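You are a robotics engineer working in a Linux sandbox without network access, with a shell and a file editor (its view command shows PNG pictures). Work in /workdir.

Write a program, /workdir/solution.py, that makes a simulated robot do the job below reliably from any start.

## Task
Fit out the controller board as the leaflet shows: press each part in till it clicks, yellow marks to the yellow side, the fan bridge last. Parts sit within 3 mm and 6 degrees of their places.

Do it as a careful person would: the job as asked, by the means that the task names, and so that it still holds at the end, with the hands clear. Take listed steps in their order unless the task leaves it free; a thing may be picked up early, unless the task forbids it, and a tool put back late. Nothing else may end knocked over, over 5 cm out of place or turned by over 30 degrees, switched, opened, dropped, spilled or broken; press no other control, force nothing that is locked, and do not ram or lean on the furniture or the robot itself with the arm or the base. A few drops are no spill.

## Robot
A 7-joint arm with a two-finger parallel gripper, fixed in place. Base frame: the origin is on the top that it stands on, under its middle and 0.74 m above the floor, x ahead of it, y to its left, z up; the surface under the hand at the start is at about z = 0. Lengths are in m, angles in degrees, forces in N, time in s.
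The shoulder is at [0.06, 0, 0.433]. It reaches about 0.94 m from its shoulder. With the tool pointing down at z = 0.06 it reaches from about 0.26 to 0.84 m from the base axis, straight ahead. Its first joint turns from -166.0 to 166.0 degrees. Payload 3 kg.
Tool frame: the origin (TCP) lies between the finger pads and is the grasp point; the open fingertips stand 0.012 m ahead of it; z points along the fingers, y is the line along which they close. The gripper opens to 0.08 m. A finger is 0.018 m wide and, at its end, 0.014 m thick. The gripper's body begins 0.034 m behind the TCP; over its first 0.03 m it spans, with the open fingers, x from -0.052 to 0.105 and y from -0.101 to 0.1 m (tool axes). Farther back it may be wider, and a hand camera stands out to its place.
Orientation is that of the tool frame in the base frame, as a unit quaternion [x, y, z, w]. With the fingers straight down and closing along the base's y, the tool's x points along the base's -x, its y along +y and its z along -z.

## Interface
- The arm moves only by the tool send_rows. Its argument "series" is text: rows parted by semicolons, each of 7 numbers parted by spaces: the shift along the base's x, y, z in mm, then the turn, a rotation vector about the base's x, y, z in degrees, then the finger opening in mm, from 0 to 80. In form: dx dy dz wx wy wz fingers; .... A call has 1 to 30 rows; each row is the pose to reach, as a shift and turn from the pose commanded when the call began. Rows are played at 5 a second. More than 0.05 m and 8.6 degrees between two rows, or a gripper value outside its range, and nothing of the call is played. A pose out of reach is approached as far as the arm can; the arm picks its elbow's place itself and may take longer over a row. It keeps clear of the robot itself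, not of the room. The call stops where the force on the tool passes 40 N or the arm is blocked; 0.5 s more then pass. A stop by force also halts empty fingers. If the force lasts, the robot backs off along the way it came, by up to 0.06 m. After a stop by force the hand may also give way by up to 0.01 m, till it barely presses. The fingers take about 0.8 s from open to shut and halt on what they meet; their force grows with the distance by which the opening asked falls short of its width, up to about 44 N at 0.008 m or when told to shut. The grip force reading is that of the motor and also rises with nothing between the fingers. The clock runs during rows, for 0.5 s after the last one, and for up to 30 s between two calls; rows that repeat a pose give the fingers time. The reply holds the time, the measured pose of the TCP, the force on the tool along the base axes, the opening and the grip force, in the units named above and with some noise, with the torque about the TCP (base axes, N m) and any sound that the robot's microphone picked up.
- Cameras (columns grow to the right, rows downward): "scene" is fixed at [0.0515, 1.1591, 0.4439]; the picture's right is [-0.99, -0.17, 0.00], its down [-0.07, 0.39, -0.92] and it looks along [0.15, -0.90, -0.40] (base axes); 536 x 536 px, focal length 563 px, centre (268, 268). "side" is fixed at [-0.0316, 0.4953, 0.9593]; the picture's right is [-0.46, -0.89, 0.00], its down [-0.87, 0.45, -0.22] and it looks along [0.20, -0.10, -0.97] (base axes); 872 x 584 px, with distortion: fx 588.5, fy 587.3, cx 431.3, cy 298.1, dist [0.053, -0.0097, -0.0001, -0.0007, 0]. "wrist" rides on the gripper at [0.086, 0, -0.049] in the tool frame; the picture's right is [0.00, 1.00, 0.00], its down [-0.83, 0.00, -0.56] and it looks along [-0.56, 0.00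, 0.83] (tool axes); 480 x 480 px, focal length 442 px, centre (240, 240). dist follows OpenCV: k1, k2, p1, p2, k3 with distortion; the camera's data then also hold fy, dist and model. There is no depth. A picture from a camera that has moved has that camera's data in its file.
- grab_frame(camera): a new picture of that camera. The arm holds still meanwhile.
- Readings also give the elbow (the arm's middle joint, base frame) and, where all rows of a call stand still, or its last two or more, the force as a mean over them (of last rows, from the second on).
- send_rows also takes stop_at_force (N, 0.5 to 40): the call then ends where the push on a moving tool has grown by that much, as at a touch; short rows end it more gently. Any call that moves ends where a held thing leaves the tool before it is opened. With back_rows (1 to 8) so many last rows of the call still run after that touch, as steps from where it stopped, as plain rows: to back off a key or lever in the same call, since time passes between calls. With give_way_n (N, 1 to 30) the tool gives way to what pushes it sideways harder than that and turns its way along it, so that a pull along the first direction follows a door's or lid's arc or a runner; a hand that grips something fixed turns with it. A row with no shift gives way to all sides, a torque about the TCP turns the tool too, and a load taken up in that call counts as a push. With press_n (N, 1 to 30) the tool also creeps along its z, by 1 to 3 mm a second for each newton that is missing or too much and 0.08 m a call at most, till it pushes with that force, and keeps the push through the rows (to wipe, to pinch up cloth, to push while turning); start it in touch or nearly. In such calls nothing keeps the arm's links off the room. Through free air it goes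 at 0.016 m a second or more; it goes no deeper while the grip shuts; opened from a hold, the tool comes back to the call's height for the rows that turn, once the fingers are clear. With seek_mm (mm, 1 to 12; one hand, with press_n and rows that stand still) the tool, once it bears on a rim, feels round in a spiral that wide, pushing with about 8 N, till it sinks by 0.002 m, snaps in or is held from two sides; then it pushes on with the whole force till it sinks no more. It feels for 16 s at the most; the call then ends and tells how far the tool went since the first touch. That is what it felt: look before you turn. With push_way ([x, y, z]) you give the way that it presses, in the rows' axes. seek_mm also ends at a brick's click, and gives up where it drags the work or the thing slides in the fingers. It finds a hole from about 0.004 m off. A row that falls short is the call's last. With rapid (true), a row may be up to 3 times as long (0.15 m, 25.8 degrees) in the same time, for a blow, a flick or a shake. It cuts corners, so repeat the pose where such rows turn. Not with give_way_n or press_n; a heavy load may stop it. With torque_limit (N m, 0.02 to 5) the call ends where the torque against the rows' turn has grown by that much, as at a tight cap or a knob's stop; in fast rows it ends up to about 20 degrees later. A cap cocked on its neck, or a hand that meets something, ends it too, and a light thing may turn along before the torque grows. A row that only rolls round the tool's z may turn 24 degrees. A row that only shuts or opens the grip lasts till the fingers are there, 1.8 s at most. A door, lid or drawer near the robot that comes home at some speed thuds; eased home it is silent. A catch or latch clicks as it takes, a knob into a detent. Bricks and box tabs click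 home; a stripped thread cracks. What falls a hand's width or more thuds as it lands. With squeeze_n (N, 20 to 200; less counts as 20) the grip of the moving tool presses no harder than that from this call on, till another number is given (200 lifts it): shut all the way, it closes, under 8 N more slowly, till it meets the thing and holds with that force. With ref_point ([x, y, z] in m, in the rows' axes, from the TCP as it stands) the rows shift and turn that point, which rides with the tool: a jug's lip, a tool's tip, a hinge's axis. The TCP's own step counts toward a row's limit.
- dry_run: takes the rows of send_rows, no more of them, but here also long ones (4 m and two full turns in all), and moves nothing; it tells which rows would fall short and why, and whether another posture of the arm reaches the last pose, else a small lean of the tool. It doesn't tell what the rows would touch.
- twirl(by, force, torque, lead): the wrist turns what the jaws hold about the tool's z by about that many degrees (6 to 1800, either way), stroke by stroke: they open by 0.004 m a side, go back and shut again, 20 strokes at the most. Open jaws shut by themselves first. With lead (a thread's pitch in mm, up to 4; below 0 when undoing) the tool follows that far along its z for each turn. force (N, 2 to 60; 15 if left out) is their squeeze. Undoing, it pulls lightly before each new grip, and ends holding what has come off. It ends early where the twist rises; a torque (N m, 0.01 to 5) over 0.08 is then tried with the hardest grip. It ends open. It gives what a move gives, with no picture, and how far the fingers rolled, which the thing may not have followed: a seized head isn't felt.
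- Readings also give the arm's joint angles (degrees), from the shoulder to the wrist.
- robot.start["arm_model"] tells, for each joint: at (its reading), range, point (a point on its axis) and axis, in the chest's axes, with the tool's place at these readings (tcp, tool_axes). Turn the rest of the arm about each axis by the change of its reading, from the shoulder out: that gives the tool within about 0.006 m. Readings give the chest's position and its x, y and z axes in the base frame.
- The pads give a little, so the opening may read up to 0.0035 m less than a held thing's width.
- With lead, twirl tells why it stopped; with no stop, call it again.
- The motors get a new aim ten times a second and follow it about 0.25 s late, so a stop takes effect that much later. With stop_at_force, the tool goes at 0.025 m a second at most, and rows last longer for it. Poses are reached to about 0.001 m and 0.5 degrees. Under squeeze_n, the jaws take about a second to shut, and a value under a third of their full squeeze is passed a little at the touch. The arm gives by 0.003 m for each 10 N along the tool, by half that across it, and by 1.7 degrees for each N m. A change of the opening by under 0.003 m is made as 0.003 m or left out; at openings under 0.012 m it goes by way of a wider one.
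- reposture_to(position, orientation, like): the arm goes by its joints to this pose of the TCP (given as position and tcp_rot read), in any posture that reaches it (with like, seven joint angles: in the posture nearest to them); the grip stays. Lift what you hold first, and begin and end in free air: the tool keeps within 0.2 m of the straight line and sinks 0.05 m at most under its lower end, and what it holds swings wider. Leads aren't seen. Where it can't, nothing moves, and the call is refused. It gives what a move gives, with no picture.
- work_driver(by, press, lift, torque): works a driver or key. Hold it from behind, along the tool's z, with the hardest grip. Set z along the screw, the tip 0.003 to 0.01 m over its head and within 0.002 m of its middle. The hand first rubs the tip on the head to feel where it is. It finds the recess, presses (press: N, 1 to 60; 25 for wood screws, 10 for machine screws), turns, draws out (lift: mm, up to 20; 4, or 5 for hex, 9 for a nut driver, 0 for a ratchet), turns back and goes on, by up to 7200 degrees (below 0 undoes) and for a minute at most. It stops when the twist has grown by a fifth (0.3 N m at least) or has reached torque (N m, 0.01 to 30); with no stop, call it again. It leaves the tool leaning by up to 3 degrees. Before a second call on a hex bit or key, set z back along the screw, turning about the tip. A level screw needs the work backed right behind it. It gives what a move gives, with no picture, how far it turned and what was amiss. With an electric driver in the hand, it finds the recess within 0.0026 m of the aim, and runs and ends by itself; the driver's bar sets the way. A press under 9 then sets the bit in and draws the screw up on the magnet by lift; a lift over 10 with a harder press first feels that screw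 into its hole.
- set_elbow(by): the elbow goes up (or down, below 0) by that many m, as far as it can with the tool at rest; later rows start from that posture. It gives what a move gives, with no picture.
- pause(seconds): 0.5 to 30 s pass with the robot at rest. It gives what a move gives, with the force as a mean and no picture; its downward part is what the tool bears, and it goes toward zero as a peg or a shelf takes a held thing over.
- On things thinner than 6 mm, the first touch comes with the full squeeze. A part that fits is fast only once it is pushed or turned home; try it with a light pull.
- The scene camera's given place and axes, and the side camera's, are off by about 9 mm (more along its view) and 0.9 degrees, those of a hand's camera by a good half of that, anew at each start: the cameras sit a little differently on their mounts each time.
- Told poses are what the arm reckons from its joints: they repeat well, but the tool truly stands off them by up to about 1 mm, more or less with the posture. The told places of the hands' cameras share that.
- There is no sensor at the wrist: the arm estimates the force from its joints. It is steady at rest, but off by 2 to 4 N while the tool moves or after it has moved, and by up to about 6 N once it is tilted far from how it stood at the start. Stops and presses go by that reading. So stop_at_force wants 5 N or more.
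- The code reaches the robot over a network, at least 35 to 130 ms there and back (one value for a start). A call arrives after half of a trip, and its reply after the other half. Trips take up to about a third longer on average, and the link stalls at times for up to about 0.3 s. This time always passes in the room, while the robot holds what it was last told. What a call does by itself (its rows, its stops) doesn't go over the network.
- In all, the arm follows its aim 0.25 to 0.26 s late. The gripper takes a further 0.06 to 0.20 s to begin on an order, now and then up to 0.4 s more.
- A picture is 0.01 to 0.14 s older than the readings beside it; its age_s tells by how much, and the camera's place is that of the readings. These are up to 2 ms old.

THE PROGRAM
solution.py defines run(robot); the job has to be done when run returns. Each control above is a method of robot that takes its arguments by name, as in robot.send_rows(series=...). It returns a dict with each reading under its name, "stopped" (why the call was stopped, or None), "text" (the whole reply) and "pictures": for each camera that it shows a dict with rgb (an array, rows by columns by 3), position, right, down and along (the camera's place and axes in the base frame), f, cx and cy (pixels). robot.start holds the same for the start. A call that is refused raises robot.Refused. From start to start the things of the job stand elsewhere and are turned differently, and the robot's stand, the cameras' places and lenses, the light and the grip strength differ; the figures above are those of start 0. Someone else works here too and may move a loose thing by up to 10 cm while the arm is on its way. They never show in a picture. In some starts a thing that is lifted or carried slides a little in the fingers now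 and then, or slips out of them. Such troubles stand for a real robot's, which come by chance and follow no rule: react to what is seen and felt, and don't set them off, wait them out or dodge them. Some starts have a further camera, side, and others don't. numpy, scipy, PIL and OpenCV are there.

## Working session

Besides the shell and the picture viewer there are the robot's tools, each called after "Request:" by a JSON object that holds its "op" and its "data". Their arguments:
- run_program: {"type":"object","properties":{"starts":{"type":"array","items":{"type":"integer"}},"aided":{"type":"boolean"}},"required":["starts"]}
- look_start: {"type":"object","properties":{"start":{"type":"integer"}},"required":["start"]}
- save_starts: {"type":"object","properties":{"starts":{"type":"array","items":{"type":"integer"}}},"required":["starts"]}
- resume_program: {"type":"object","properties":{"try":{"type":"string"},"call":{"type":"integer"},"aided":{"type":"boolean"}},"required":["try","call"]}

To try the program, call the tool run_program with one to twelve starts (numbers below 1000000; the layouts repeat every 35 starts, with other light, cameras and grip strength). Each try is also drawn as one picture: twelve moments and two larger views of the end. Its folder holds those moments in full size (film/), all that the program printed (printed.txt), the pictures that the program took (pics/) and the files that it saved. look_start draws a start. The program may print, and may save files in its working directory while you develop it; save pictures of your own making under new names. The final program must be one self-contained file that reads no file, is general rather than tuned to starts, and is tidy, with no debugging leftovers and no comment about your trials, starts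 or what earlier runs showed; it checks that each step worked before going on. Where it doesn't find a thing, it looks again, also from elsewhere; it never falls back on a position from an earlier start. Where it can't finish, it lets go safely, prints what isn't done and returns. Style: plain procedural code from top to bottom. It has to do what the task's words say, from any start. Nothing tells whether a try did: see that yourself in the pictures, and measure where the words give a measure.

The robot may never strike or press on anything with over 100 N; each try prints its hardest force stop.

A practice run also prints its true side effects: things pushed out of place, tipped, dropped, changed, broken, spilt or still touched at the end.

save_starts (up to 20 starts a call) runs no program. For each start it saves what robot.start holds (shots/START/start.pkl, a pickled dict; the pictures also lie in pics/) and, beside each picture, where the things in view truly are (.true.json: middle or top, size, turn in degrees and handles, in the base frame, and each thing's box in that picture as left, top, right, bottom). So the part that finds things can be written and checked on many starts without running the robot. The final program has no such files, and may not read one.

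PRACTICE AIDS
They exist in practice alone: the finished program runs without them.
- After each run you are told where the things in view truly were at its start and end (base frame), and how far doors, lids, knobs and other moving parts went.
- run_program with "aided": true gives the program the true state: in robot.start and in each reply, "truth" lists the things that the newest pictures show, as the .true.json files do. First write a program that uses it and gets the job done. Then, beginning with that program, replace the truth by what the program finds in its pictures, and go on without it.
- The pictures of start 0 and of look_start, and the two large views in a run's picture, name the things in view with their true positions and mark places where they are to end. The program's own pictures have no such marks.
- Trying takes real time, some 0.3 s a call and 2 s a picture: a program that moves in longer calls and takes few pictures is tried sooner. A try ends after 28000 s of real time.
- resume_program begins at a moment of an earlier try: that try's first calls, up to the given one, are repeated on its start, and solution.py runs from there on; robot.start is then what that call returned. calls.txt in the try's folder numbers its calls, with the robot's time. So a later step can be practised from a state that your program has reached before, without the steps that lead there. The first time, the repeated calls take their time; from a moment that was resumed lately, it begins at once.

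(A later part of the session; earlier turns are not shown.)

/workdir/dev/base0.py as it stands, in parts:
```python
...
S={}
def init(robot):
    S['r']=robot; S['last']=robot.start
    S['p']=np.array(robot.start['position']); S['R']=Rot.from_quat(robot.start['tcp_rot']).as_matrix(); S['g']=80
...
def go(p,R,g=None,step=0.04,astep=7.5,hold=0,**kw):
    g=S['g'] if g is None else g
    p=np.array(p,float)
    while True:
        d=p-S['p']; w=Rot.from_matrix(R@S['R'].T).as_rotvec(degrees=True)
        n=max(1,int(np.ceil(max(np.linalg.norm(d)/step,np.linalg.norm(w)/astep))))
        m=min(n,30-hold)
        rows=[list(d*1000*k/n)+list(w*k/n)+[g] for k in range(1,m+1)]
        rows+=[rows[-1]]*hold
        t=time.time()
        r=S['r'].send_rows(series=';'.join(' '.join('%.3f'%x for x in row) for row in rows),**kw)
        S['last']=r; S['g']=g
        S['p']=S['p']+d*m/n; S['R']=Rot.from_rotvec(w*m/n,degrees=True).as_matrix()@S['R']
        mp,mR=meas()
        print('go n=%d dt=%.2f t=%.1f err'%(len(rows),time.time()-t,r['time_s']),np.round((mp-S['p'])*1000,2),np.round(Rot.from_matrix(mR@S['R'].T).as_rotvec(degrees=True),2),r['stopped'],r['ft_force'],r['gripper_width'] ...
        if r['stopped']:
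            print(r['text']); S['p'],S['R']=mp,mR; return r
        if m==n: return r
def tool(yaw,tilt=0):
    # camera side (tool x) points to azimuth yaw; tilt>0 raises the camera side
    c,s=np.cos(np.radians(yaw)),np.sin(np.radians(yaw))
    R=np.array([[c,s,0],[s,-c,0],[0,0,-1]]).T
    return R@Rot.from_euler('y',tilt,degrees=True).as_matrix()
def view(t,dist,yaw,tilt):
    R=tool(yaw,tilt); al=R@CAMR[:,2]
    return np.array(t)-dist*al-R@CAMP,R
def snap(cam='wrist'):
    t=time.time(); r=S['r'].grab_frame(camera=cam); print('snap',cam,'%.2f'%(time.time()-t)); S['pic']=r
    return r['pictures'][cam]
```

Request:
{"op": "run_program", "data": {"starts": [0], "aided": true}}

```text
start 0: the program ran to its end; ended at 32 s after 40 calls; force stops 0; side effects: none; picture: runs/005_start0/film.png
truly, at the start (base frame, m): blue stepper driver middle [0.187, 0.666, 0.019], turned 113.0 degrees; blue stepper driver middle [0.123, 0.331, 0.01], turned -85.0 degrees; blue stepper driver middle [0.109, 0.651, 0.007], turned 40.0 degrees; red stepper driver middle [0.251, 0.698, 0.01], turned 162.0 degrees; red blade fuse middle [0.265, 0.538, 0.015], turned -80.0 degrees; blue blade fuse middle [0.377, 0.424, 0.003], turned -156.0 degrees; grey relay middle [0.323, 0.124, 0.02], turned -41.0 degrees; silver radio module middle [0.326, 0.183, 0.02], turned 118.0 degrees; green terminal plug middle [0.283, 0.214, 0.019], turned -137.0 degrees; green terminal plug middle [0.249, 0.128, 0.019], turned 162.0 degrees; purple memory stick middle [0.215, 0.108, 0.031], turned -90.0 degrees; orange fan bridge middle [0.334, 0.555, 0.03], turned -90.0 degrees; leaflet middle [0.549, 0.368, 0.133], turned -90.0 degrees; controller board middle [0.24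, 0.37, 0.029], turned -90.0 degrees; controller kit board middle [0.25, 0.37, 0.011], turned -90.0 degrees
truly, at the end (base frame, m): blue stepper driver middle [0.187, 0.666, 0.019], turned 113.0 degrees; blue stepper driver middle [0.123, 0.331, 0.01], turned -85.0 degrees; blue stepper driver middle [0.109, 0.651, 0.007], turned 40.0 degrees; red stepper driver middle [0.251, 0.698, 0.01], turned 162.0 degrees; red blade fuse middle [0.265, 0.538, 0.015], turned -80.0 degrees; blue blade fuse middle [0.377, 0.424, 0.003], turned -156.0 degrees; grey relay middle [0.323, 0.124, 0.02], turned -41.0 degrees; silver radio module middle [0.326, 0.183, 0.02], turned 118.0 degrees; green terminal plug middle [0.283, 0.214, 0.019], turned -137.0 degrees; green terminal plug middle [0.249, 0.128, 0.019], turned 162.0 degrees; purple memory stick middle [0.215, 0.108, 0.031], turned -90.0 degrees; orange fan bridge middle [0.334, 0.555, 0.03], turned -90.0 degrees; controller board middle [0.24, 0.37, 0.029], turned -90.0 degrees; controller kit board middle [0.25, 0.37, 0.011], turned -90.0 degrees; leaflet middle [0.549, 0.368, 0.133], turned -90.0 degrees
.1 err [ 0.15  0.   -0.08] [0.2  0.18 0.26] None [-0.3, -1.9, -1.8] 0.0801 []
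snap wrist 0.88
go n=4 dt=1.16 t=8.5 err [-0.25 -0.4  -0.28] [ 0.11 -0.06  0.01] None [0.9, -3.2, -0.9] 0.0801 []
snap wrist 0.86
go n=5 dt=1.48 t=10.1 err [ 0.15 -0.3   0.32] [0.2  0.07 0.26] None [0.2, -2.4, 0.1] 0.0801 []
snap wrist 0.91
go n=4 dt=1.45 t=11.5 err [-0.15 -0.1   0.22] [ 0.11 -0.06  0.01] None [0.7, -2.2, 2.4] 0.0801 []
snap wrist 1.25
go n=7 dt=1.97 t=13.7 err [0.09 0.1  0.61] [ 0.19 -0.03 -0.18] None [1.6, -3.5, -0.7] 0.0801 []
snap wrist 1.01
time_s: 13.7
position: [0.2823, 0.3701, 0.2179]
tcp_rot: [0.001, 0.956, 0.002, -0.292]
ft_force: [1.6, -3.5, -0.7]
torque: [0.59, 0.24, -0.13]
gripper_width: 0.0801
grip_force: 0.0
joint angles: [18.9, 16.5, 31.1, 135.3, 21.4, 54.8, 34.5]
elbow: [0.195, 0.091, 0.716]
joints allow a turn about the tool's z of: [90.0, -300.0]
chest position: [0.0001, 0.0, 0.4329]
chest axes: [[1.0, 0.0, 0.0], [0.0, 1.0, 0.0], [0.0, 0.0, 1.0]] taken ['stopped', 'text', 'taken', 'truth', 'pictures']
go n=4 dt=1.25 t=15.2 err [-0.25 -0.2   0.21] [-0.19  0.08  0.18] None [1.2, -2.4, 1.0] 0.0801 []
snap wrist 0.88
go n=2 dt=0.99 t=16.2 err [ 0.25 -0.5  -0.49] [ 0.22 -0.06 -0.07] None [1.1, -1.8, -0.8] 0.0801 []
snap wrist 0.84
go n=2 dt=0.80 t=17.2 err [-0.05 -0.2   0.21] [ 0.11 -0.06 -0.03] None [1.7, -2.0, -0.1] 0.0801 []
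snap wrist 1.04
go n=4 dt=1.53 t=19.3 err [ 1.25  0.   -0.09] [-0.03 -0.06 -0.11] None [0.4, -4.1, -0.6] 0.0801 []
snap wrist 0.91
go n=2 dt=1.51 t=21.1 err [ 0.55  0.5  -0.09] [-0.11 -0.06  0.03] None [0.0, -1.9, -1.7] 0.0801 []
snap wrist 0.90
go n=2 dt=1.02 t=22.1 err [-0.15  0.4  -0.19] [ 0.19 -0.06 -0.18] None [0.9, -1.0, -0.3] 0.0801 []
snap wrist 0.88
go n=5 dt=1.58 t=24.0 err [0.51 1.1  0.02] [-0.11 -0.11  0.  ] None [2.0, -1.0, 0.0] 0.0801 []
snap wrist 1.17
go n=2 dt=0.72 t=25.0 err [ 0.21  0.3  -0.38] [ 0.23 -0.23  0.  ] None [-0.8, -3.5, -0.9] 0.0801 []
snap wrist 0.69
go n=2 dt=1.01 t=26.0 err [-0.09  0.1  -0.58] [ 0.23 -0.23  0.  ] None [0.6, -1.8, -1.5] 0.0801 []
snap wrist 0.80
go n=4 dt=1.83 t=28.2 err [ 0.1  -0.3  -0.18] [-0.   -0.11  0.  ] None [0.9, -2.3, 0.2] 0.0801 []
snap wrist 0.87
go n=2 dt=1.52 t=29.9 err [-0.3   0.5   0.02] [-0.11 -0.11  0.  ] None [-0.2, -0.8, 0.0] 0.0801 []
snap wrist 1.20
go n=2 dt=0.98 t=30.9 err [-0.1   0.5   0.22] [ 0.23 -0.23  0.11] None [1.8, -1.5, -0.4] 0.0801 []
snap wrist 0.80
go n=4 dt=1.38 t=32.4 err [-0.3  0.3  0.1] [-0.23 -0.23  0.  ] None [0.9, -3.4, -2.5] 0.0801 []
```

```bash
cd /workdir; ls runs/005_start0 runs/005_start0/pics | tr '\n' ' '; cat > dev/mont.py <<'E'
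import sys,cv2,numpy as np
out,cols,sc=sys.argv[1],int(sys.argv[2]),float(sys.argv[3])
ims=[cv2.resize(cv2.imread(f),None,fx=sc,fy=sc,interpolation=cv2.INTER_CUBIC if sc>1 else cv2.INTER_AREA) for f in sys.argv[4:]]
while len(ims)%cols: ims.append(ims[0]*0)
cv2.imwrite(out,np.vstack([np.hstack(ims[i:i+cols]) for i in range(0,len(ims),cols)]))
E
f=(runs/005_start0/pics/*wrist.png); python3 - <<'E'
import cv2,glob,numpy as np
f=sorted(glob.glob('/workdir/runs/005_start0/pics/*wrist.png'))
f=[x for x in f if '000_' not in x]
ims=[cv2.imread(x)[::-1,::-1] for x in f[:6]]
cv2.imwrite('/workdir/pics/a.png',np.vstack([np.hstack(ims[0::2]),np.hstack(ims[1::2])]))
E
```

```text
runs/005_start0: calls.txt film film.png pics printed.txt solution.py  runs/005_start0/pics: 000_scene.json 000_scene.png 000_side.json 000_side.png 000_wrist.json 000_wrist.png 003_wrist.json 003_wrist.png 006_wrist.json 006_wrist.png 008_wrist.json 008_wrist.png 010_wrist.json 010_wrist.png 012_wrist.json 012_wrist.png 015_wrist.json 015_wrist.png 017_wrist.json 017_wrist.png 019_wrist.json 019_wrist.png 021_wrist.json 021_wrist.png 024_wrist.json 024_wrist.png 026_wrist.json 026_wrist.png 028_wrist.json 028_wrist.png 030_wrist.json 030_wrist.png 033_wrist.json 033_wrist.png 035_wrist.json 035_wrist.png 037_wrist.json 037_wrist.png 039_wrist.json 039_wrist.png 042_wrist.json 042_wrist.png 044_wrist.json 044_wrist.png 
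```

View /workdir/pics/a.png

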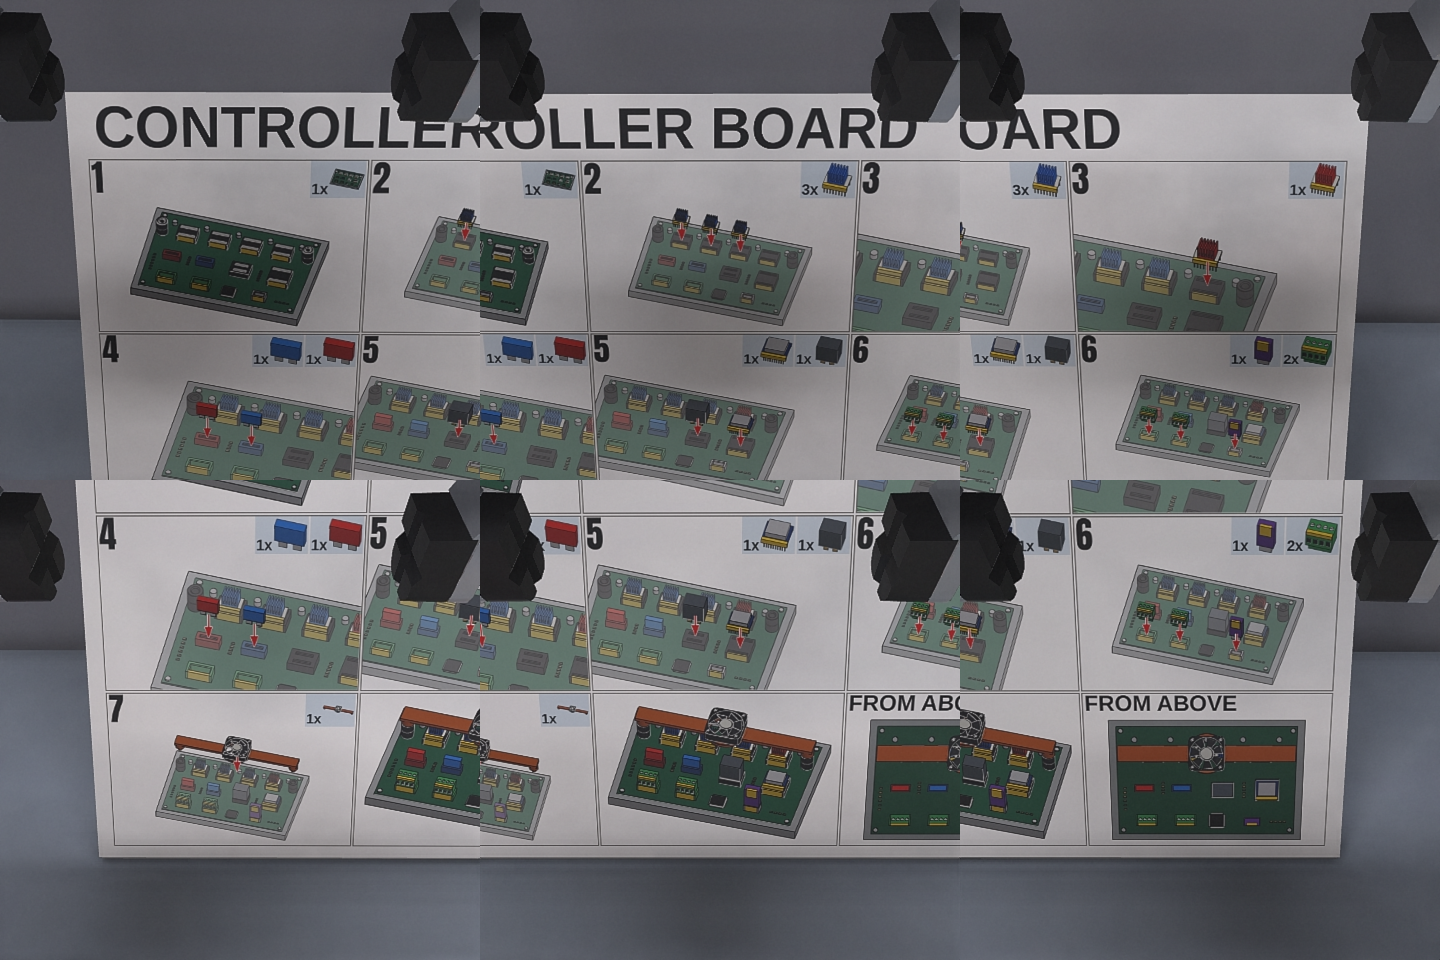

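```bash
cd /workdir; P=runs/005_start0/pics; python3 - <<'E'
import cv2,glob,numpy as np
f=sorted(glob.glob('/workdir/runs/005_start0/pics/*wrist.png'))
ims=[cv2.imread(x)[::-1,::-1] for x in f[8:14]]
cv2.imwrite('/workdir/pics/a.png',np.vstack([np.hstack(ims[:3]),np.hstack(ims[3:])]))
ims=[cv2.imread(x) for x in f[14:20]]
cv2.imwrite('/workdir/pics/b.png',np.vstack([np.hstack(ims[:3][::-1]),np.hstack(ims[3:][::-1])]))
E
```

```text
(no output)
```

View /workdir/pics/a.png

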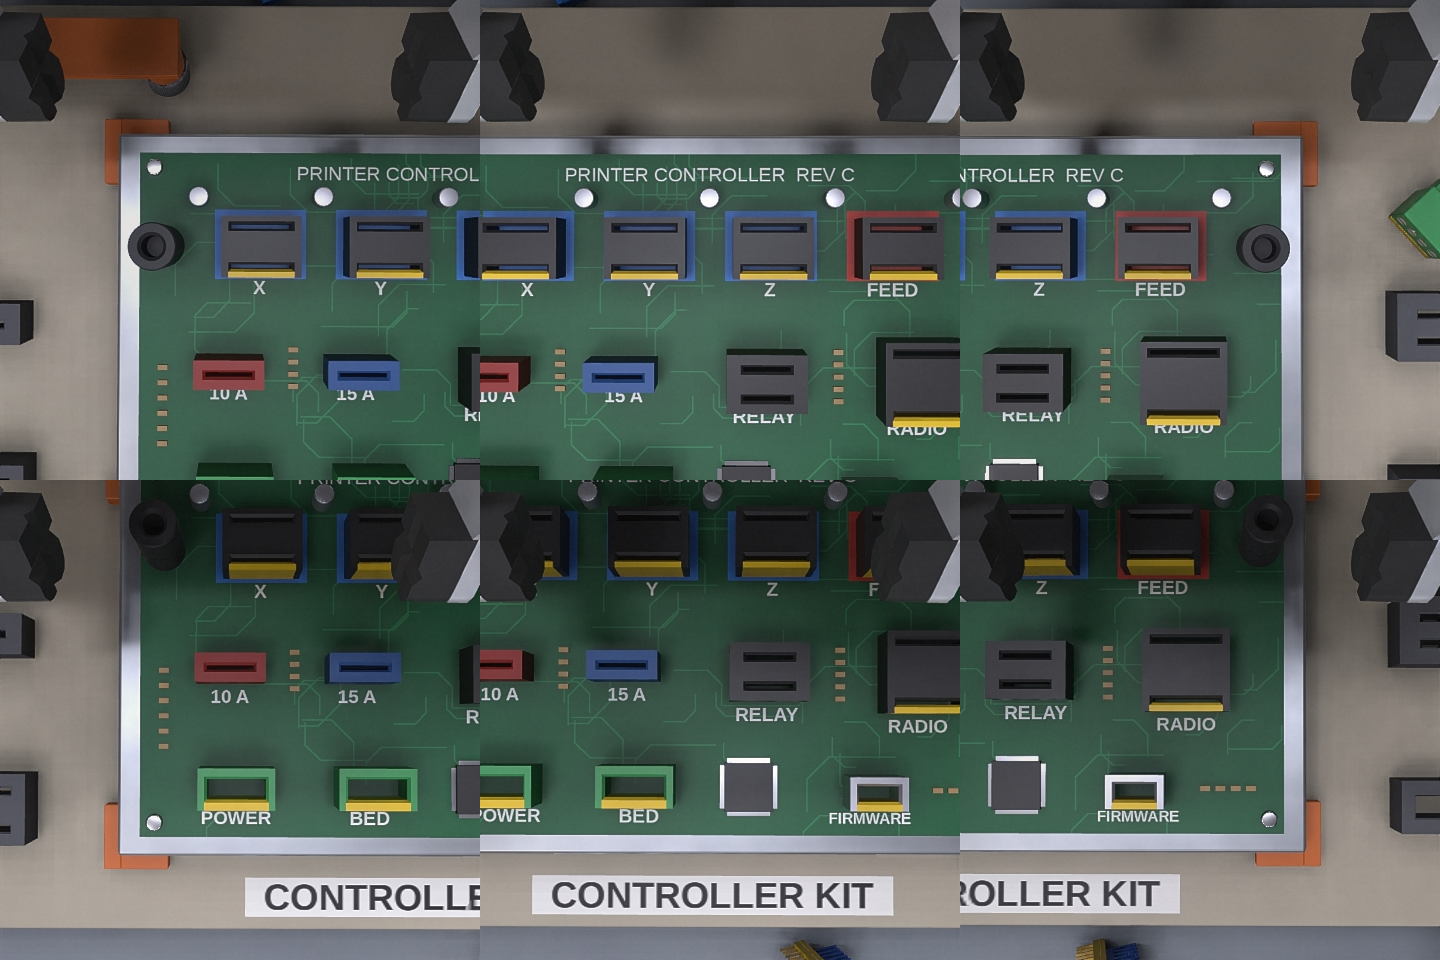

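View /workdir/pics/b.png

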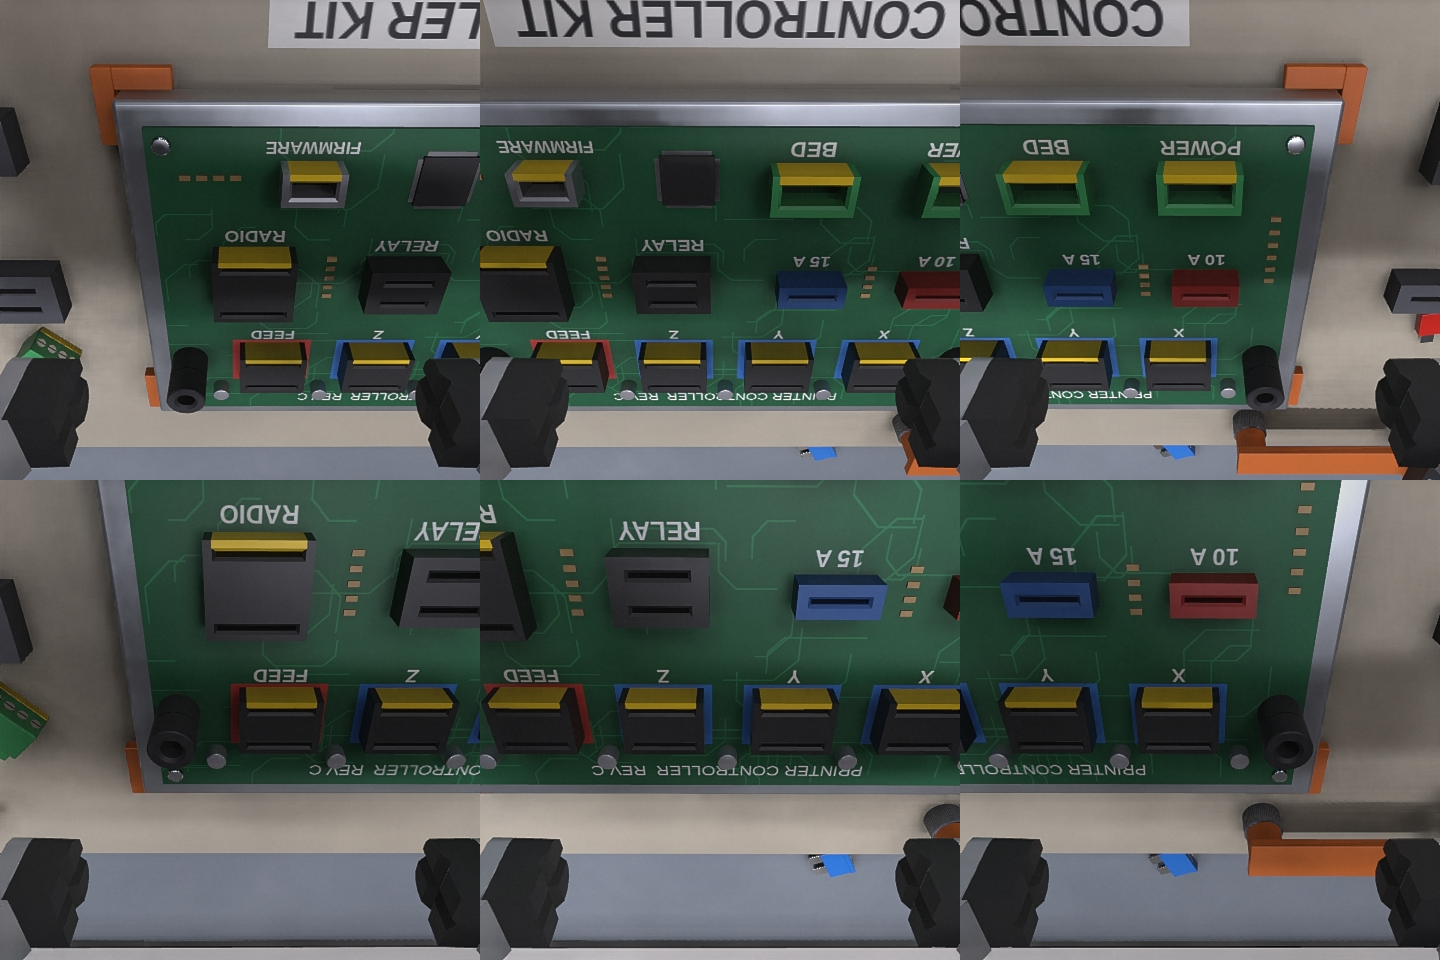

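```bash
cd /workdir; sed -i "s/^        print('go n=/        if S.get('v') or r['stopped']: print('go n=/; s/; print('snap',cam,'%.2f'%(time.time()-t))//" dev/base0.py
cat > dev/e2.py <<'E'
def goy(t,dist,yaw,tilt):
    # turn in steps so that the wrist never takes the short way through its stop
    while abs(yaw-S['yaw'])>120:
        S['yaw']+=np.sign(yaw-S['yaw'])*110
        go(S['p'],tool(S['yaw'],0))
    S['yaw']=yaw
    go(*view(t,dist,yaw,tilt))
def run(robot):
    init(robot); S['yaw']=180
    T=[[0.187,0.666,0.019],[0.109,0.651,0.007],[0.251,0.698,0.01],[0.265,0.538,0.015],[0.123,0.331,0.01],[0.323,0.124,0.02],[0.326,0.183,0.02],[0.283,0.214,0.019],[0.249,0.128,0.019],[0.215,0.108,0.031],[0.334,0.555,0.035],[0.334,0.64,0.03]]
    for k,t in enumerate(T):
        az=np.degrees(np.arctan2(t[1],t[0]))
        ys=[80,170,260,345]
        if k%2: ys=ys[::-1]
        for y in ys:
            if k in(4,9) and y==345: y=320
            goy(t,0.115,az+y,0); p=snap()
            if y==170: goy(t,0.125,az+y,34); snap()
        go(S['p']+[0,0,0.04],S['R'])
    for t in ([0.2,0.60,0.02],[0.2,0.53,0.02],[0.25,0.60,0.02],[0.25,0.53,0.02],[0.22,0.21,0.02],[0.22,0.15,0.02]):
        goy(t,0.15,180,34); snap()
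        goy(t,0.15,180,0); snap()
    go([0.24,0.37,0.2],tool(180))
E
cat dev/base0.py dev/e2.py > solution.py
```

```text
(no output)
```

Request:
{"op": "run_program", "data": {"starts": [0]}}

```text
start 0: the program ran to its end; ended at 193 s after 157 calls; force stops 0; side effects: none; picture: runs/006_start0/film.png
truly, at the start (base frame, m): blue stepper driver middle [0.187, 0.666, 0.019], turned 113.0 degrees; blue stepper driver middle [0.123, 0.331, 0.01], turned -85.0 degrees; blue stepper driver middle [0.109, 0.651, 0.007], turned 40.0 degrees; red stepper driver middle [0.251, 0.698, 0.01], turned 162.0 degrees; red blade fuse middle [0.265, 0.538, 0.015], turned -80.0 degrees; blue blade fuse middle [0.377, 0.424, 0.003], turned -156.0 degrees; grey relay middle [0.323, 0.124, 0.02], turned -41.0 degrees; silver radio module middle [0.326, 0.183, 0.02], turned 118.0 degrees; green terminal plug middle [0.283, 0.214, 0.019], turned -137.0 degrees; green terminal plug middle [0.249, 0.128, 0.019], turned 162.0 degrees; purple memory stick middle [0.215, 0.108, 0.031], turned -90.0 degrees; orange fan bridge middle [0.334, 0.555, 0.03], turned -90.0 degrees; leaflet middle [0.549, 0.368, 0.133], turned -90.0 degrees; controller board middle [0.24, 0.37, 0.029], turned -90.0 degrees; controller kit board middle [0.25, 0.37, 0.011], turned -90.0 degrees
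truly, at the end (base frame, m): blue stepper driver middle [0.187, 0.666, 0.019], turned 113.0 degrees; blue stepper driver middle [0.123, 0.331, 0.01], turned -85.0 degrees; blue stepper driver middle [0.109, 0.651, 0.007], turned 40.0 degrees; red stepper driver middle [0.251, 0.698, 0.01], turned 162.0 degrees; red blade fuse middle [0.265, 0.538, 0.015], turned -80.0 degrees; blue blade fuse middle [0.377, 0.424, 0.003], turned -156.0 degrees; grey relay middle [0.323, 0.124, 0.02], turned -41.0 degrees; silver radio module middle [0.326, 0.183, 0.02], turned 118.0 degrees; green terminal plug middle [0.283, 0.214, 0.019], turned -137.0 degrees; green terminal plug middle [0.249, 0.128, 0.019], turned 162.0 degrees; purple memory stick middle [0.215, 0.108, 0.031], turned -90.0 degrees; orange fan bridge middle [0.34, 0.548, 0.036], turned -72.0 degrees; controller board middle [0.24, 0.37, 0.029], turned -90.0 degrees; controller kit board middle [0.25, 0.37, 0.011], turned -90.0 degrees; leaflet middle [0.549, 0.368, 0.133], turned -90.0 degrees
```

```bash
cd /workdir; cat > dev/crop.py <<'E'
import cv2,glob,numpy as np,sys
def sheet(files,out,cols,half=75,sc=2.6,gain=1.5):
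    ims=[]
    for x in files:
        im=cv2.imread(x)[240-half:240+half,240-half:240+half]
        im=np.clip(im.astype(float)*gain,0,255).astype(np.uint8)
        ims.append(cv2.resize(im,None,fx=sc,fy=sc,interpolation=cv2.INTER_CUBIC))
    while len(ims)%cols: ims.append(ims[0]*0)
    cv2.imwrite(out,np.vstack([np.hstack(ims[i:i+cols]) for i in range(0,len(ims),cols)]))
E
python3 - <<'E'
import sys; sys.path.insert(0,'/workdir/dev')
from crop import *
f=sorted(glob.glob('/workdir/runs/006_start0/pics/*wrist.png'))[1:]
print(len(f))
sheet(f[0:5]+f[10:15]+f[15:20],'/workdir/pics/a.png',5,70,2.5)
sheet(f[25:40]+f[45:50],'/workdir/pics/b.png',5,80,2.1)
E
```

```text
72
```

View /workdir/pics/a.png

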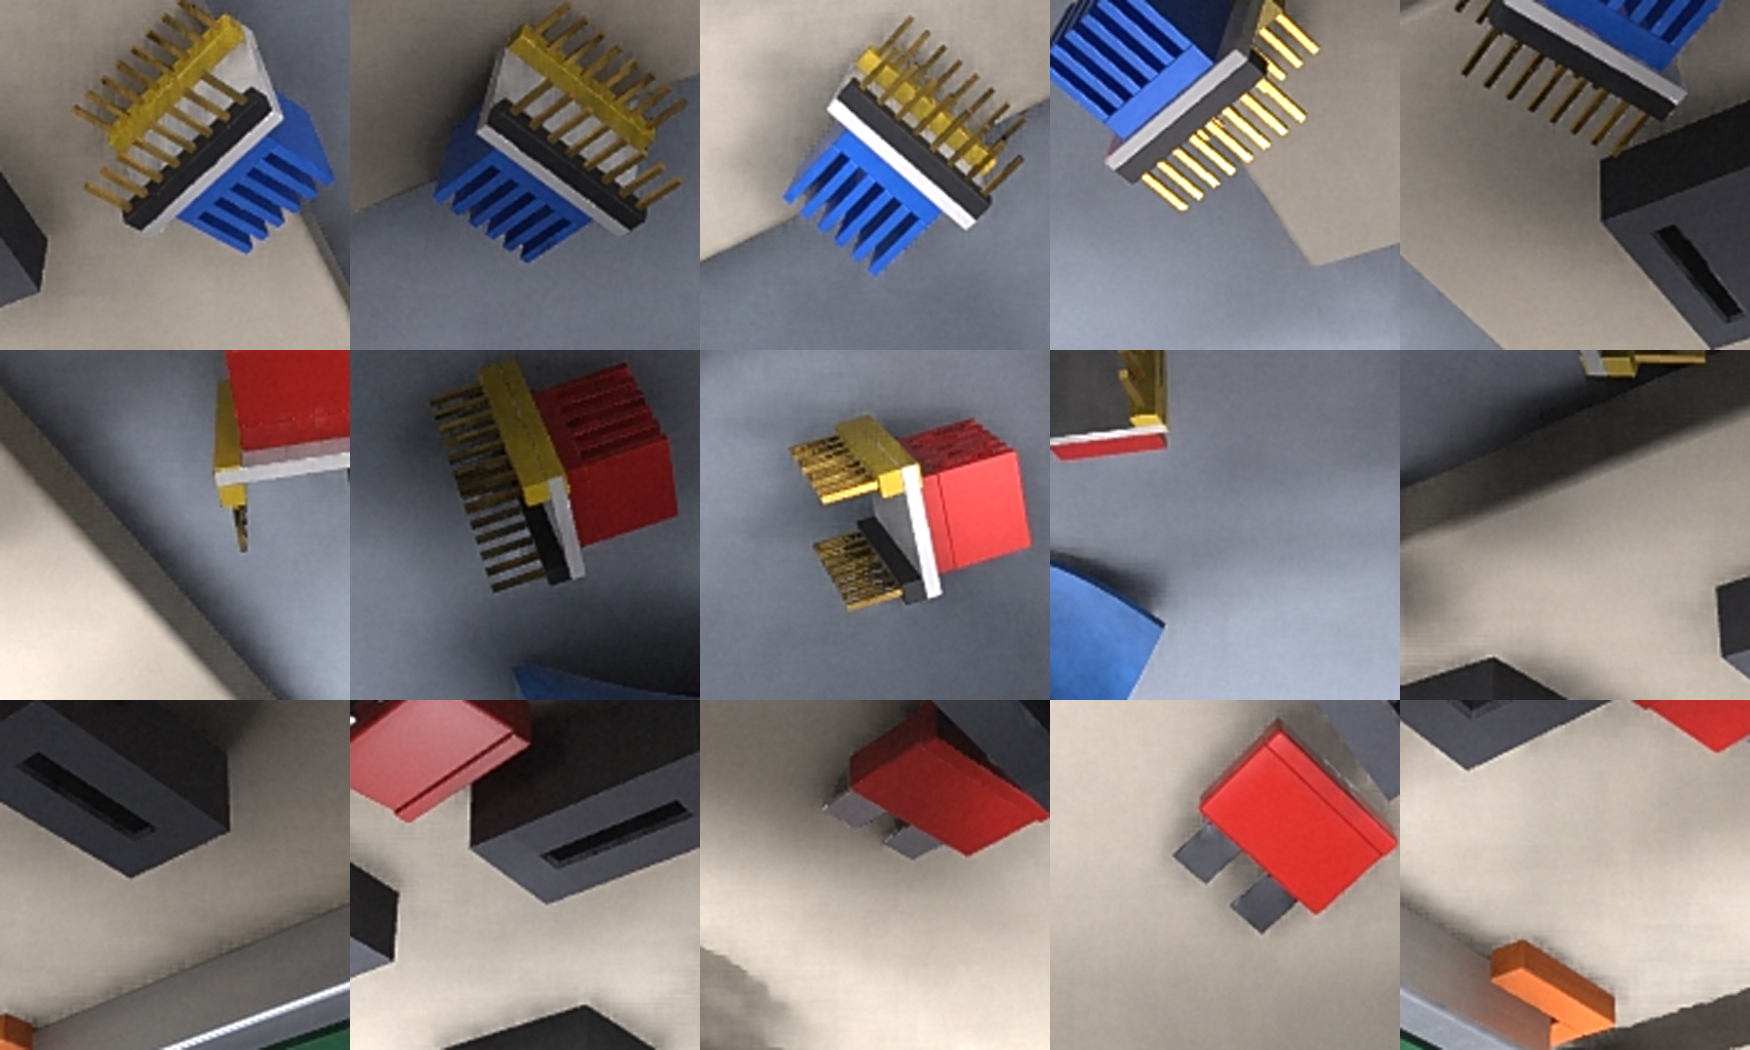

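View /workdir/pics/b.png

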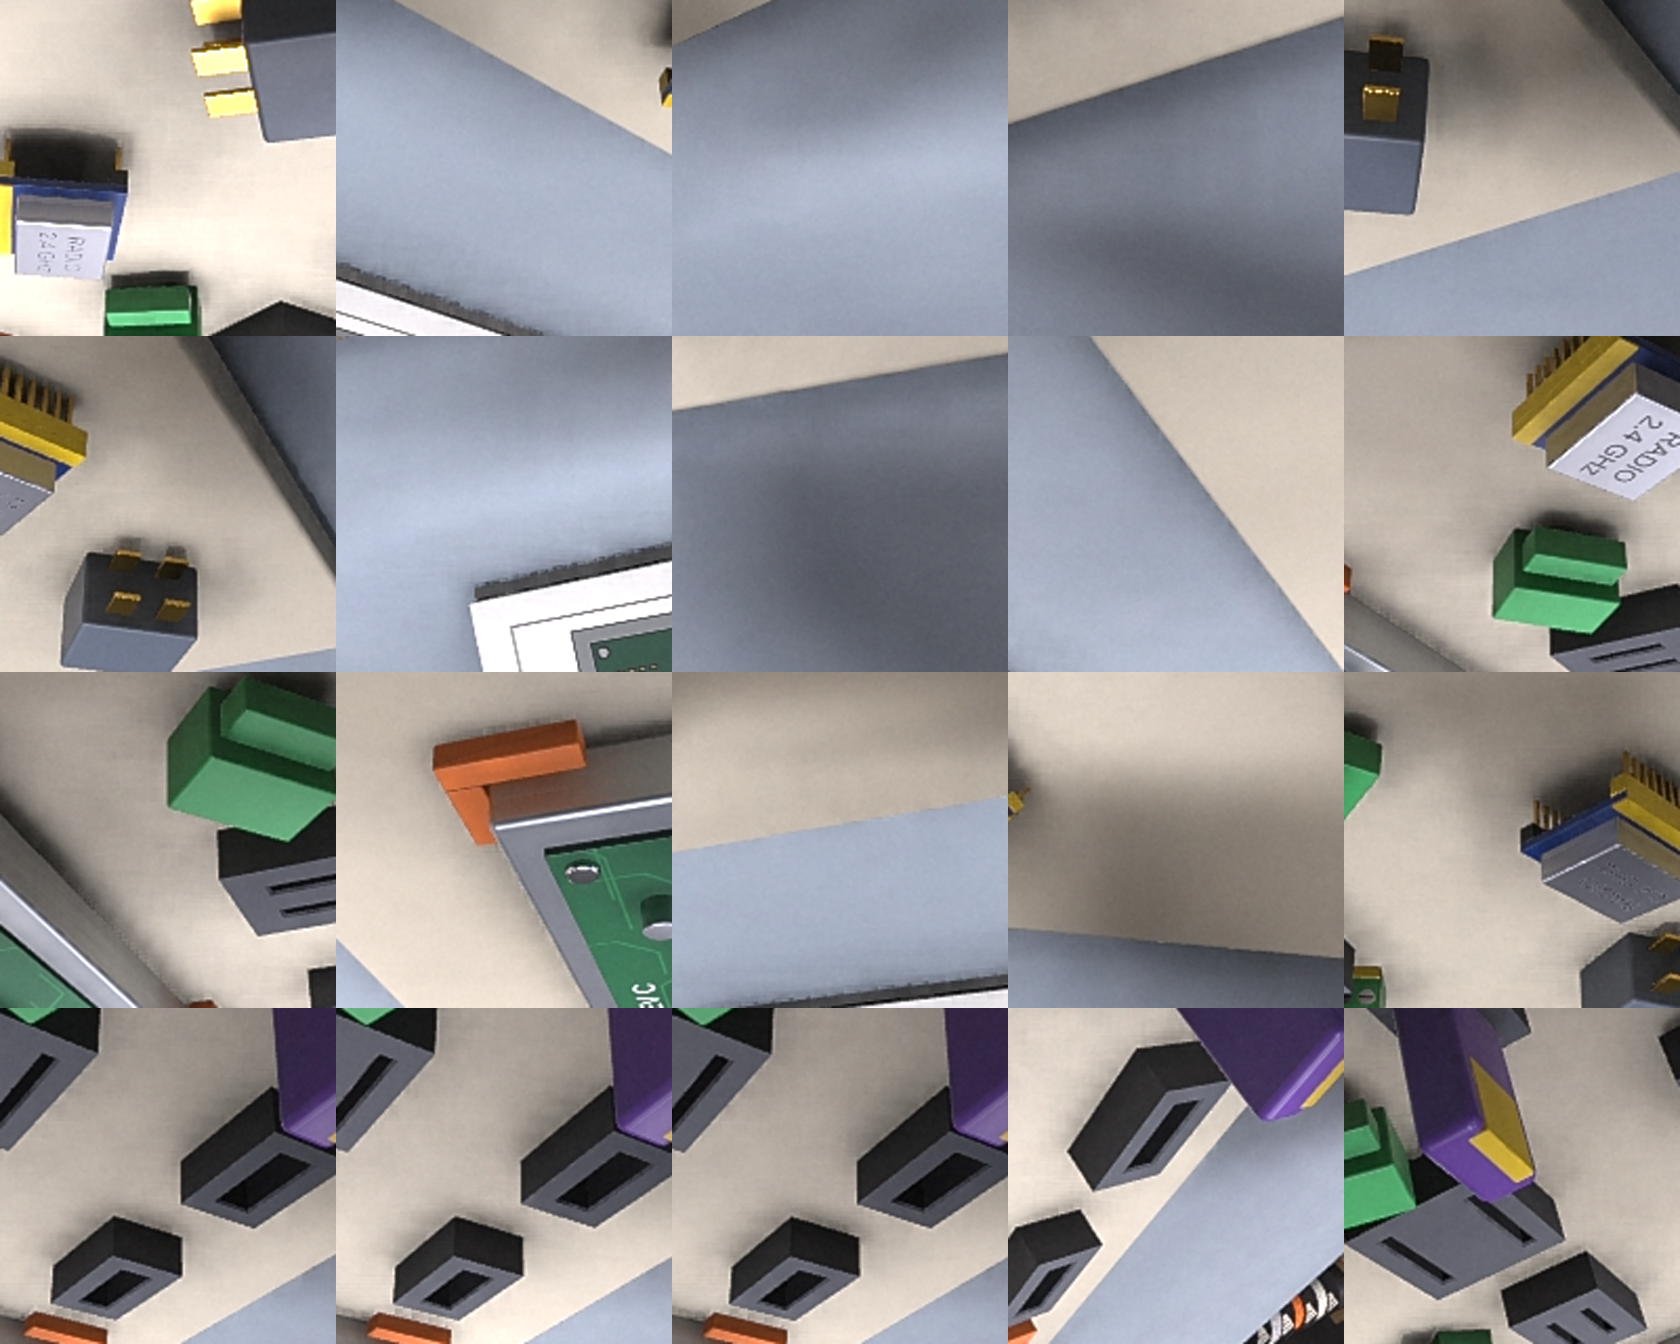

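```bash
cd /workdir; head -c 1500 runs/006_start0/calls.txt; echo; cat runs/006_start0/printed.txt | head; python3 - <<'E'
import glob,json,numpy as np
f=sorted(glob.glob('/workdir/runs/006_start0/pics/*wrist.json'))[1:]
T=[[0.187,0.666,0.019],[0.109,0.651,0.007],[0.251,0.698,0.01],[0.265,0.538,0.015],[0.123,0.331,0.01],[0.323,0.124,0.02],[0.326,0.183,0.02],[0.283,0.214,0.019],[0.249,0.128,0.019],[0.215,0.108,0.031],[0.334,0.555,0.035],[0.334,0.64,0.03]]
for i,x in enumerate(f[:16]):
    d=json.load(open(x)); p=np.array(d['position']);a=np.array(d['along'])
    print(x[-14:],np.round((p+a*0.115-T[i//5])*1000),np.round(a,2))
E
```

```text
1 3.0 s send_rows
2 3.0 s grab_frame
3 6.2 s send_rows
4 6.2 s grab_frame
5 7.8 s send_rows
6 7.8 s grab_frame
7 11.1 s send_rows
8 11.2 s grab_frame
9 14.1 s send_rows
10 14.2 s grab_frame
11 14.9 s send_rows
12 16.3 s send_rows
13 16.4 s grab_frame
14 19.6 s send_rows
15 19.7 s grab_frame
16 22.8 s send_rows
17 22.9 s grab_frame
18 24.4 s send_rows
19 24.5 s grab_frame
20 27.9 s send_rows
21 28.0 s grab_frame
22 28.9 s send_rows
23 30.3 s send_rows
24 30.5 s grab_frame
25 33.4 s send_rows
26 33.5 s grab_frame
27 35.0 s send_rows
28 35.0 s grab_frame
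29 38.2 s send_rows
30 38.2 s grab_frame
31 41.2 s send_rows
32 41.3 s grab_frame
33 42.0 s send_rows
34 43.6 s send_rows
35 43.6 s grab_frame
36 46.6 s send_rows
37 46.6 s grab_frame
38 49.7 s send_rows
39 49.8 s grab_frame
40 51.3 s send_rows
41 51.4 s grab_frame
42 54.5 s send_rows
43 54.6 s grab_frame
44 55.3 s send_rows
45 57.8 s send_rows
46 57.8 s grab_frame
47 59.4 s send_rows
48 59.4 s grab_frame
49 61.0 s send_rows
50 61.0 s grab_frame
51 66.0 s send_rows
52 66.0 s grab_frame
53 68.4 s send_rows
54 68.5 s grab_frame
55 69.2 s send_rows
56 71.5 s send_rows
57 71.6 s grab_frame
58 74.5 s send_rows
59 74.6 s grab_frame
60 77.5 s send_rows
61 77.6 s grab_frame
62 79.1 s send_rows
63 79.2 s grab_frame
64 84.8 s send_rows
65 84.9 s grab_frame
66 85.7 s send_rows
67 86.8 s send_rows
68 86.8 s grab_frame
69 90.1 s send_rows
70 90.2 s grab_frame
71 91.8 s send_rows
72 91.8 s grab_frame
73 95.5 s send_rows
74 95.7 s grab_frame
7
002_wrist.json [-0. -0. -0.] [ 0.51 -0.25 -0.83]
005_wrist.json [ 0. -1. -1.] [ 0.25  0.5  -0.83]
007_wrist.json [-0. -3.  5.] [ 0.09  0.2  -0.98]
009_wrist.json [-11.  -3.   0.] [-0.66  0.31 -0.69]
012_wrist.json [ -8. -16.  -0.] [-0.37 -0.62 -0.69]
015_wrist.json [ -7. -17.   0.] [-0.3  -0.66 -0.69]
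018_wrist.json [-12.  -5.  -0.] [-0.69  0.24 -0.69]
020_wrist.json [ 1.  1. -0.] [ 0.24  0.69 -0.69]
022_wrist.json [-1. -3.  6.] [ 0.07  0.21 -0.98]
025_wrist.json [  6. -11.   0.] [ 0.68 -0.25 -0.69]
028_wrist.json [  6. -13.  -0.] [ 0.63 -0.36 -0.69]
031_wrist.json [2. 1. 0.] [ 0.36  0.63 -0.69]
033_wrist.json [ 1. -4.  2.] [ 0.2   0.34 -0.92]
035_wrist.json [-22.  -6.   3.] [-0.73  0.42 -0.54]
038_wrist.json [-17. -30.   2.] [-0.48 -0.69 -0.54]
041_wrist.json [-18. -30.   3.] [-0.55 -0.63 -0.54]
```

```bash
cd /workdir; python3 - <<'E'
import pickle,numpy as np,cv2
for s in range(35):
    st=pickle.load(open(f'shots/{s}/start.pkl','rb'))
    m=st['arm_model']
    p=st['pictures']['scene']
    print(s,st['chest position'],m['point'][0],np.round(p['position'],2),round(p['f']),p['rgb'].shape[:2],'dist' in p,list(st['pictures']), end=' | ' if s%2==0 else '\n')
def proj(c,P):
    R=np.array([c['right'],c['down'],c['along']]); q=(P-c['position'])@R.T
    x,y=q[...,0]/q[...,2],q[...,1]/q[...,2]
    if 'dist' in c:
        k=c['dist']; r2=x*x+y*y; g=1+k[0]*r2+k[1]*r2*r2; x,y=x*g,y*g
    return np.stack([c['cx']+c['f']*x,c['cy']+c.get('fy',c['f'])*y],-1)
ims=[]
for s in (0,1,3,7,14,21,24,32):
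    st=pickle.load(open(f'shots/{s}/start.pkl','rb')); c=st['pictures']['side']
    g=np.linspace(0.4,-0.4,400); X,Y=np.meshgrid(g,g,indexing='ij')
    uv=proj(c,np.stack([X,Y,X*0+st['chest position'][2]-0.333],-1)).astype(np.float32)
    im=cv2.remap(c['rgb'][...,::-1].copy(),uv[...,0],uv[...,1],cv2.INTER_LINEAR)
    im=(255*(im/255.)**0.6).astype(np.uint8)
    for k in range(0,400,50): im[k,::3]=(0,0,255); im[::3,k]=(0,0,255)
    ims.append(im)
cv2.imwrite('pics/a.png',np.vstack([np.hstack(ims[:4]),np.hstack(ims[4:])]))
E
```

```text
0 [0.0001, 0.0, 0.4329] [0.06, 0.0, 0.0] [0.05 1.16 0.44] 563 (536, 536) False ['scene', 'wrist', 'side'] | 1 [0.0, 0.0001, 0.4331] [0.06, 0.0, 0.0] [0.8  0.99 0.43] 550 (536, 536) False ['scene', 'wrist', 'side']
2 [-0.0001, 0.0001, 0.433] [0.06, 0.0, 0.0] [0.06 1.27 0.43] 528 (536, 536) False ['scene', 'wrist', 'side'] | 3 [0.0, 0.0, 0.4331] [0.06, 0.0, 0.0] [0.68 0.93 0.5 ] 579 (536, 536) False ['scene', 'wrist', 'side']
4 [0.0001, -0.0001, 0.4329] [0.06, 0.0, 0.0] [-0.35  1.17  0.37] 557 (536, 536) False ['scene', 'wrist', 'side'] | 5 [0.0001, 0.0002, 0.4328] [0.06, 0.0, 0.0] [0.79 1.05 0.31] 602 (536, 536) False ['scene', 'wrist', 'side']
6 [0.0, -0.0, 0.4331] [0.06, 0.0, 0.0] [1.39 0.04 0.34] 555 (536, 536) False ['scene', 'wrist', 'side'] | 7 [0.0001, -0.0002, 0.4328] [0.06, 0.0, 0.0] [ 0.98 -0.4   0.47] 595 (536, 536) False ['scene', 'wrist', 'side']
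8 [-0.0001, -0.0, 0.433] [0.06, 0.0, 0.0] [-0.27  1.19  0.33] 654 (536, 536) False ['scene', 'wrist', 'side'] | 9 [-0.0001, -0.0, 0.4329] [0.06, 0.0, 0.0] [0.69 1.05 0.33] 690 (536, 536) False ['scene', 'wrist', 'side']
10 [-0.0001, 0.0001, 0.433] [0.06, 0.0, 0.0] [0.69 1.   0.48] 589 (536, 536) False ['scene', 'wrist', 'side'] | 11 [0.0002, 0.0002, 0.4331] [0.06, 0.0, 0.0] [ 0.57 -0.24  0.96] 598 (536, 536) False ['scene', 'wrist', 'side']
12 [0.0001, -0.0001, 0.4329] [0.06, 0.0, 0.0] [0.5  1.15 0.34] 558 (536, 536) False ['scene', 'wrist', 'side'] | 13 [-0.0, 0.0002, 0.433] [0.06, 0.0, 0.0] [-0.26  1.13  0.45] 621 (536, 536) False ['scene', 'wrist', 'side']
14 [0.0, -0.0001, 0.4331] [0.06, 0.0, 0.0] [-0.04  1.55  0.6 ] 736 (536, 536) False ['scene', 'wrist', 'side'] | 15 [0.0, 0.0001, 0.4329] [0.06, 0.0, 0.0] [-0.22  1.25  0.39] 712 (536, 536) False ['scene', 'wrist', 'side']
16 [0.0001, 0.0002, 0.433] [0.06, 0.0, 0.0] [1.02 1.25 0.63] 736 (536, 536) False ['scene', 'wrist', 'side'] | 17 [-0.0, -0.0, 0.4331] [0.06, 0.0, 0.0] [0.05 1.28 0.42] 562 (536, 536) False ['scene', 'wrist', 'side']
18 [-0.0, 0.0001, 0.433] [0.06, 0.0, 0.0] [0.59 0.98 0.35] 649 (536, 536) False ['scene', 'wrist', 'side'] | 19 [0.0, 0.0001, 0.4328] [0.06, 0.0, 0.0] [-0.22  1.15  0.51] 570 (536, 536) False ['scene', 'wrist', 'side']
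20 [-0.0001, -0.0, 0.433] [0.06, 0.0, 0.0] [-0.26  1.18  0.42] 673 (536, 536) False ['scene', 'wrist', 'side'] | 21 [0.0, -0.0, 0.433] [0.06, 0.0, 0.0] [1.22 0.   0.39] 566 (536, 536) False ['scene', 'wrist', 'side']
22 [0.0, 0.0002, 0.4331] [0.06, 0.0, 0.0] [0.66 1.29 0.65] 736 (536, 536) False ['scene', 'wrist', 'side'] | 23 [-0.0, 0.0001, 0.4329] [0.06, 0.0, 0.0] [0.68 0.99 0.4 ] 613 (536, 536) False ['scene', 'wrist', 'side']
24 [-0.0, -0.0, 0.4329] [0.06, 0.0, 0.0] [0.92 0.78 0.46] 546 (536, 536) False ['scene', 'wrist', 'side'] | 25 [-0.0001, 0.0, 0.4331] [0.06, 0.0, 0.0] [1.06 0.29 0.49] 569 (536, 536) False ['scene', 'wrist', 'side']
26 [0.0, -0.0, 0.4331] [0.06, 0.0, 0.0] [0.92 1.3  0.55] 736 (536, 536) False ['scene', 'wrist', 'side'] | 27 [0.0, 0.0, 0.4328] [0.06, 0.0, 0.0] [-0.6   1.32  0.43] 736 (536, 536) False ['scene', 'wrist', 'side']
28 [-0.0001, -0.0, 0.4331] [0.06, 0.0, 0.0] [-0.23  1.2   0.5 ] 594 (536, 536) False ['scene', 'wrist', 'side'] | 29 [0.0, 0.0002, 0.4329] [0.06, 0.0, 0.0] [ 1.1  -0.59  0.45] 547 (536, 536) False ['scene', 'wrist', 'side']
30 [-0.0001, 0.0, 0.4331] [0.06, 0.0, 0.0] [0.37 1.08 0.49] 561 (536, 536) False ['scene', 'wrist', 'side'] | 31 [-0.0, 0.0001, 0.4331] [0.06, 0.0, 0.0] [0.78 1.01 0.51] 636 (536, 536) False ['scene', 'wrist', 'side']
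32 [-0.0, -0.0001, 0.4331] [0.06, 0.0, 0.0] [-0.04  1.63  0.48] 736 (536, 536) False ['scene', 'wrist', 'side'] | 33 [0.0001, 0.0001, 0.4329] [0.06, 0.0, 0.0] [-0.21  1.21  0.5 ] 700 (536, 536) False ['scene', 'wrist', 'side']
34 [0.0001, 0.0001, 0.433] [0.06, 0.0, 0.0] [0.83 1.39 0.37] 736 (536, 536) False ['scene', 'wrist', 'side'] | 
```

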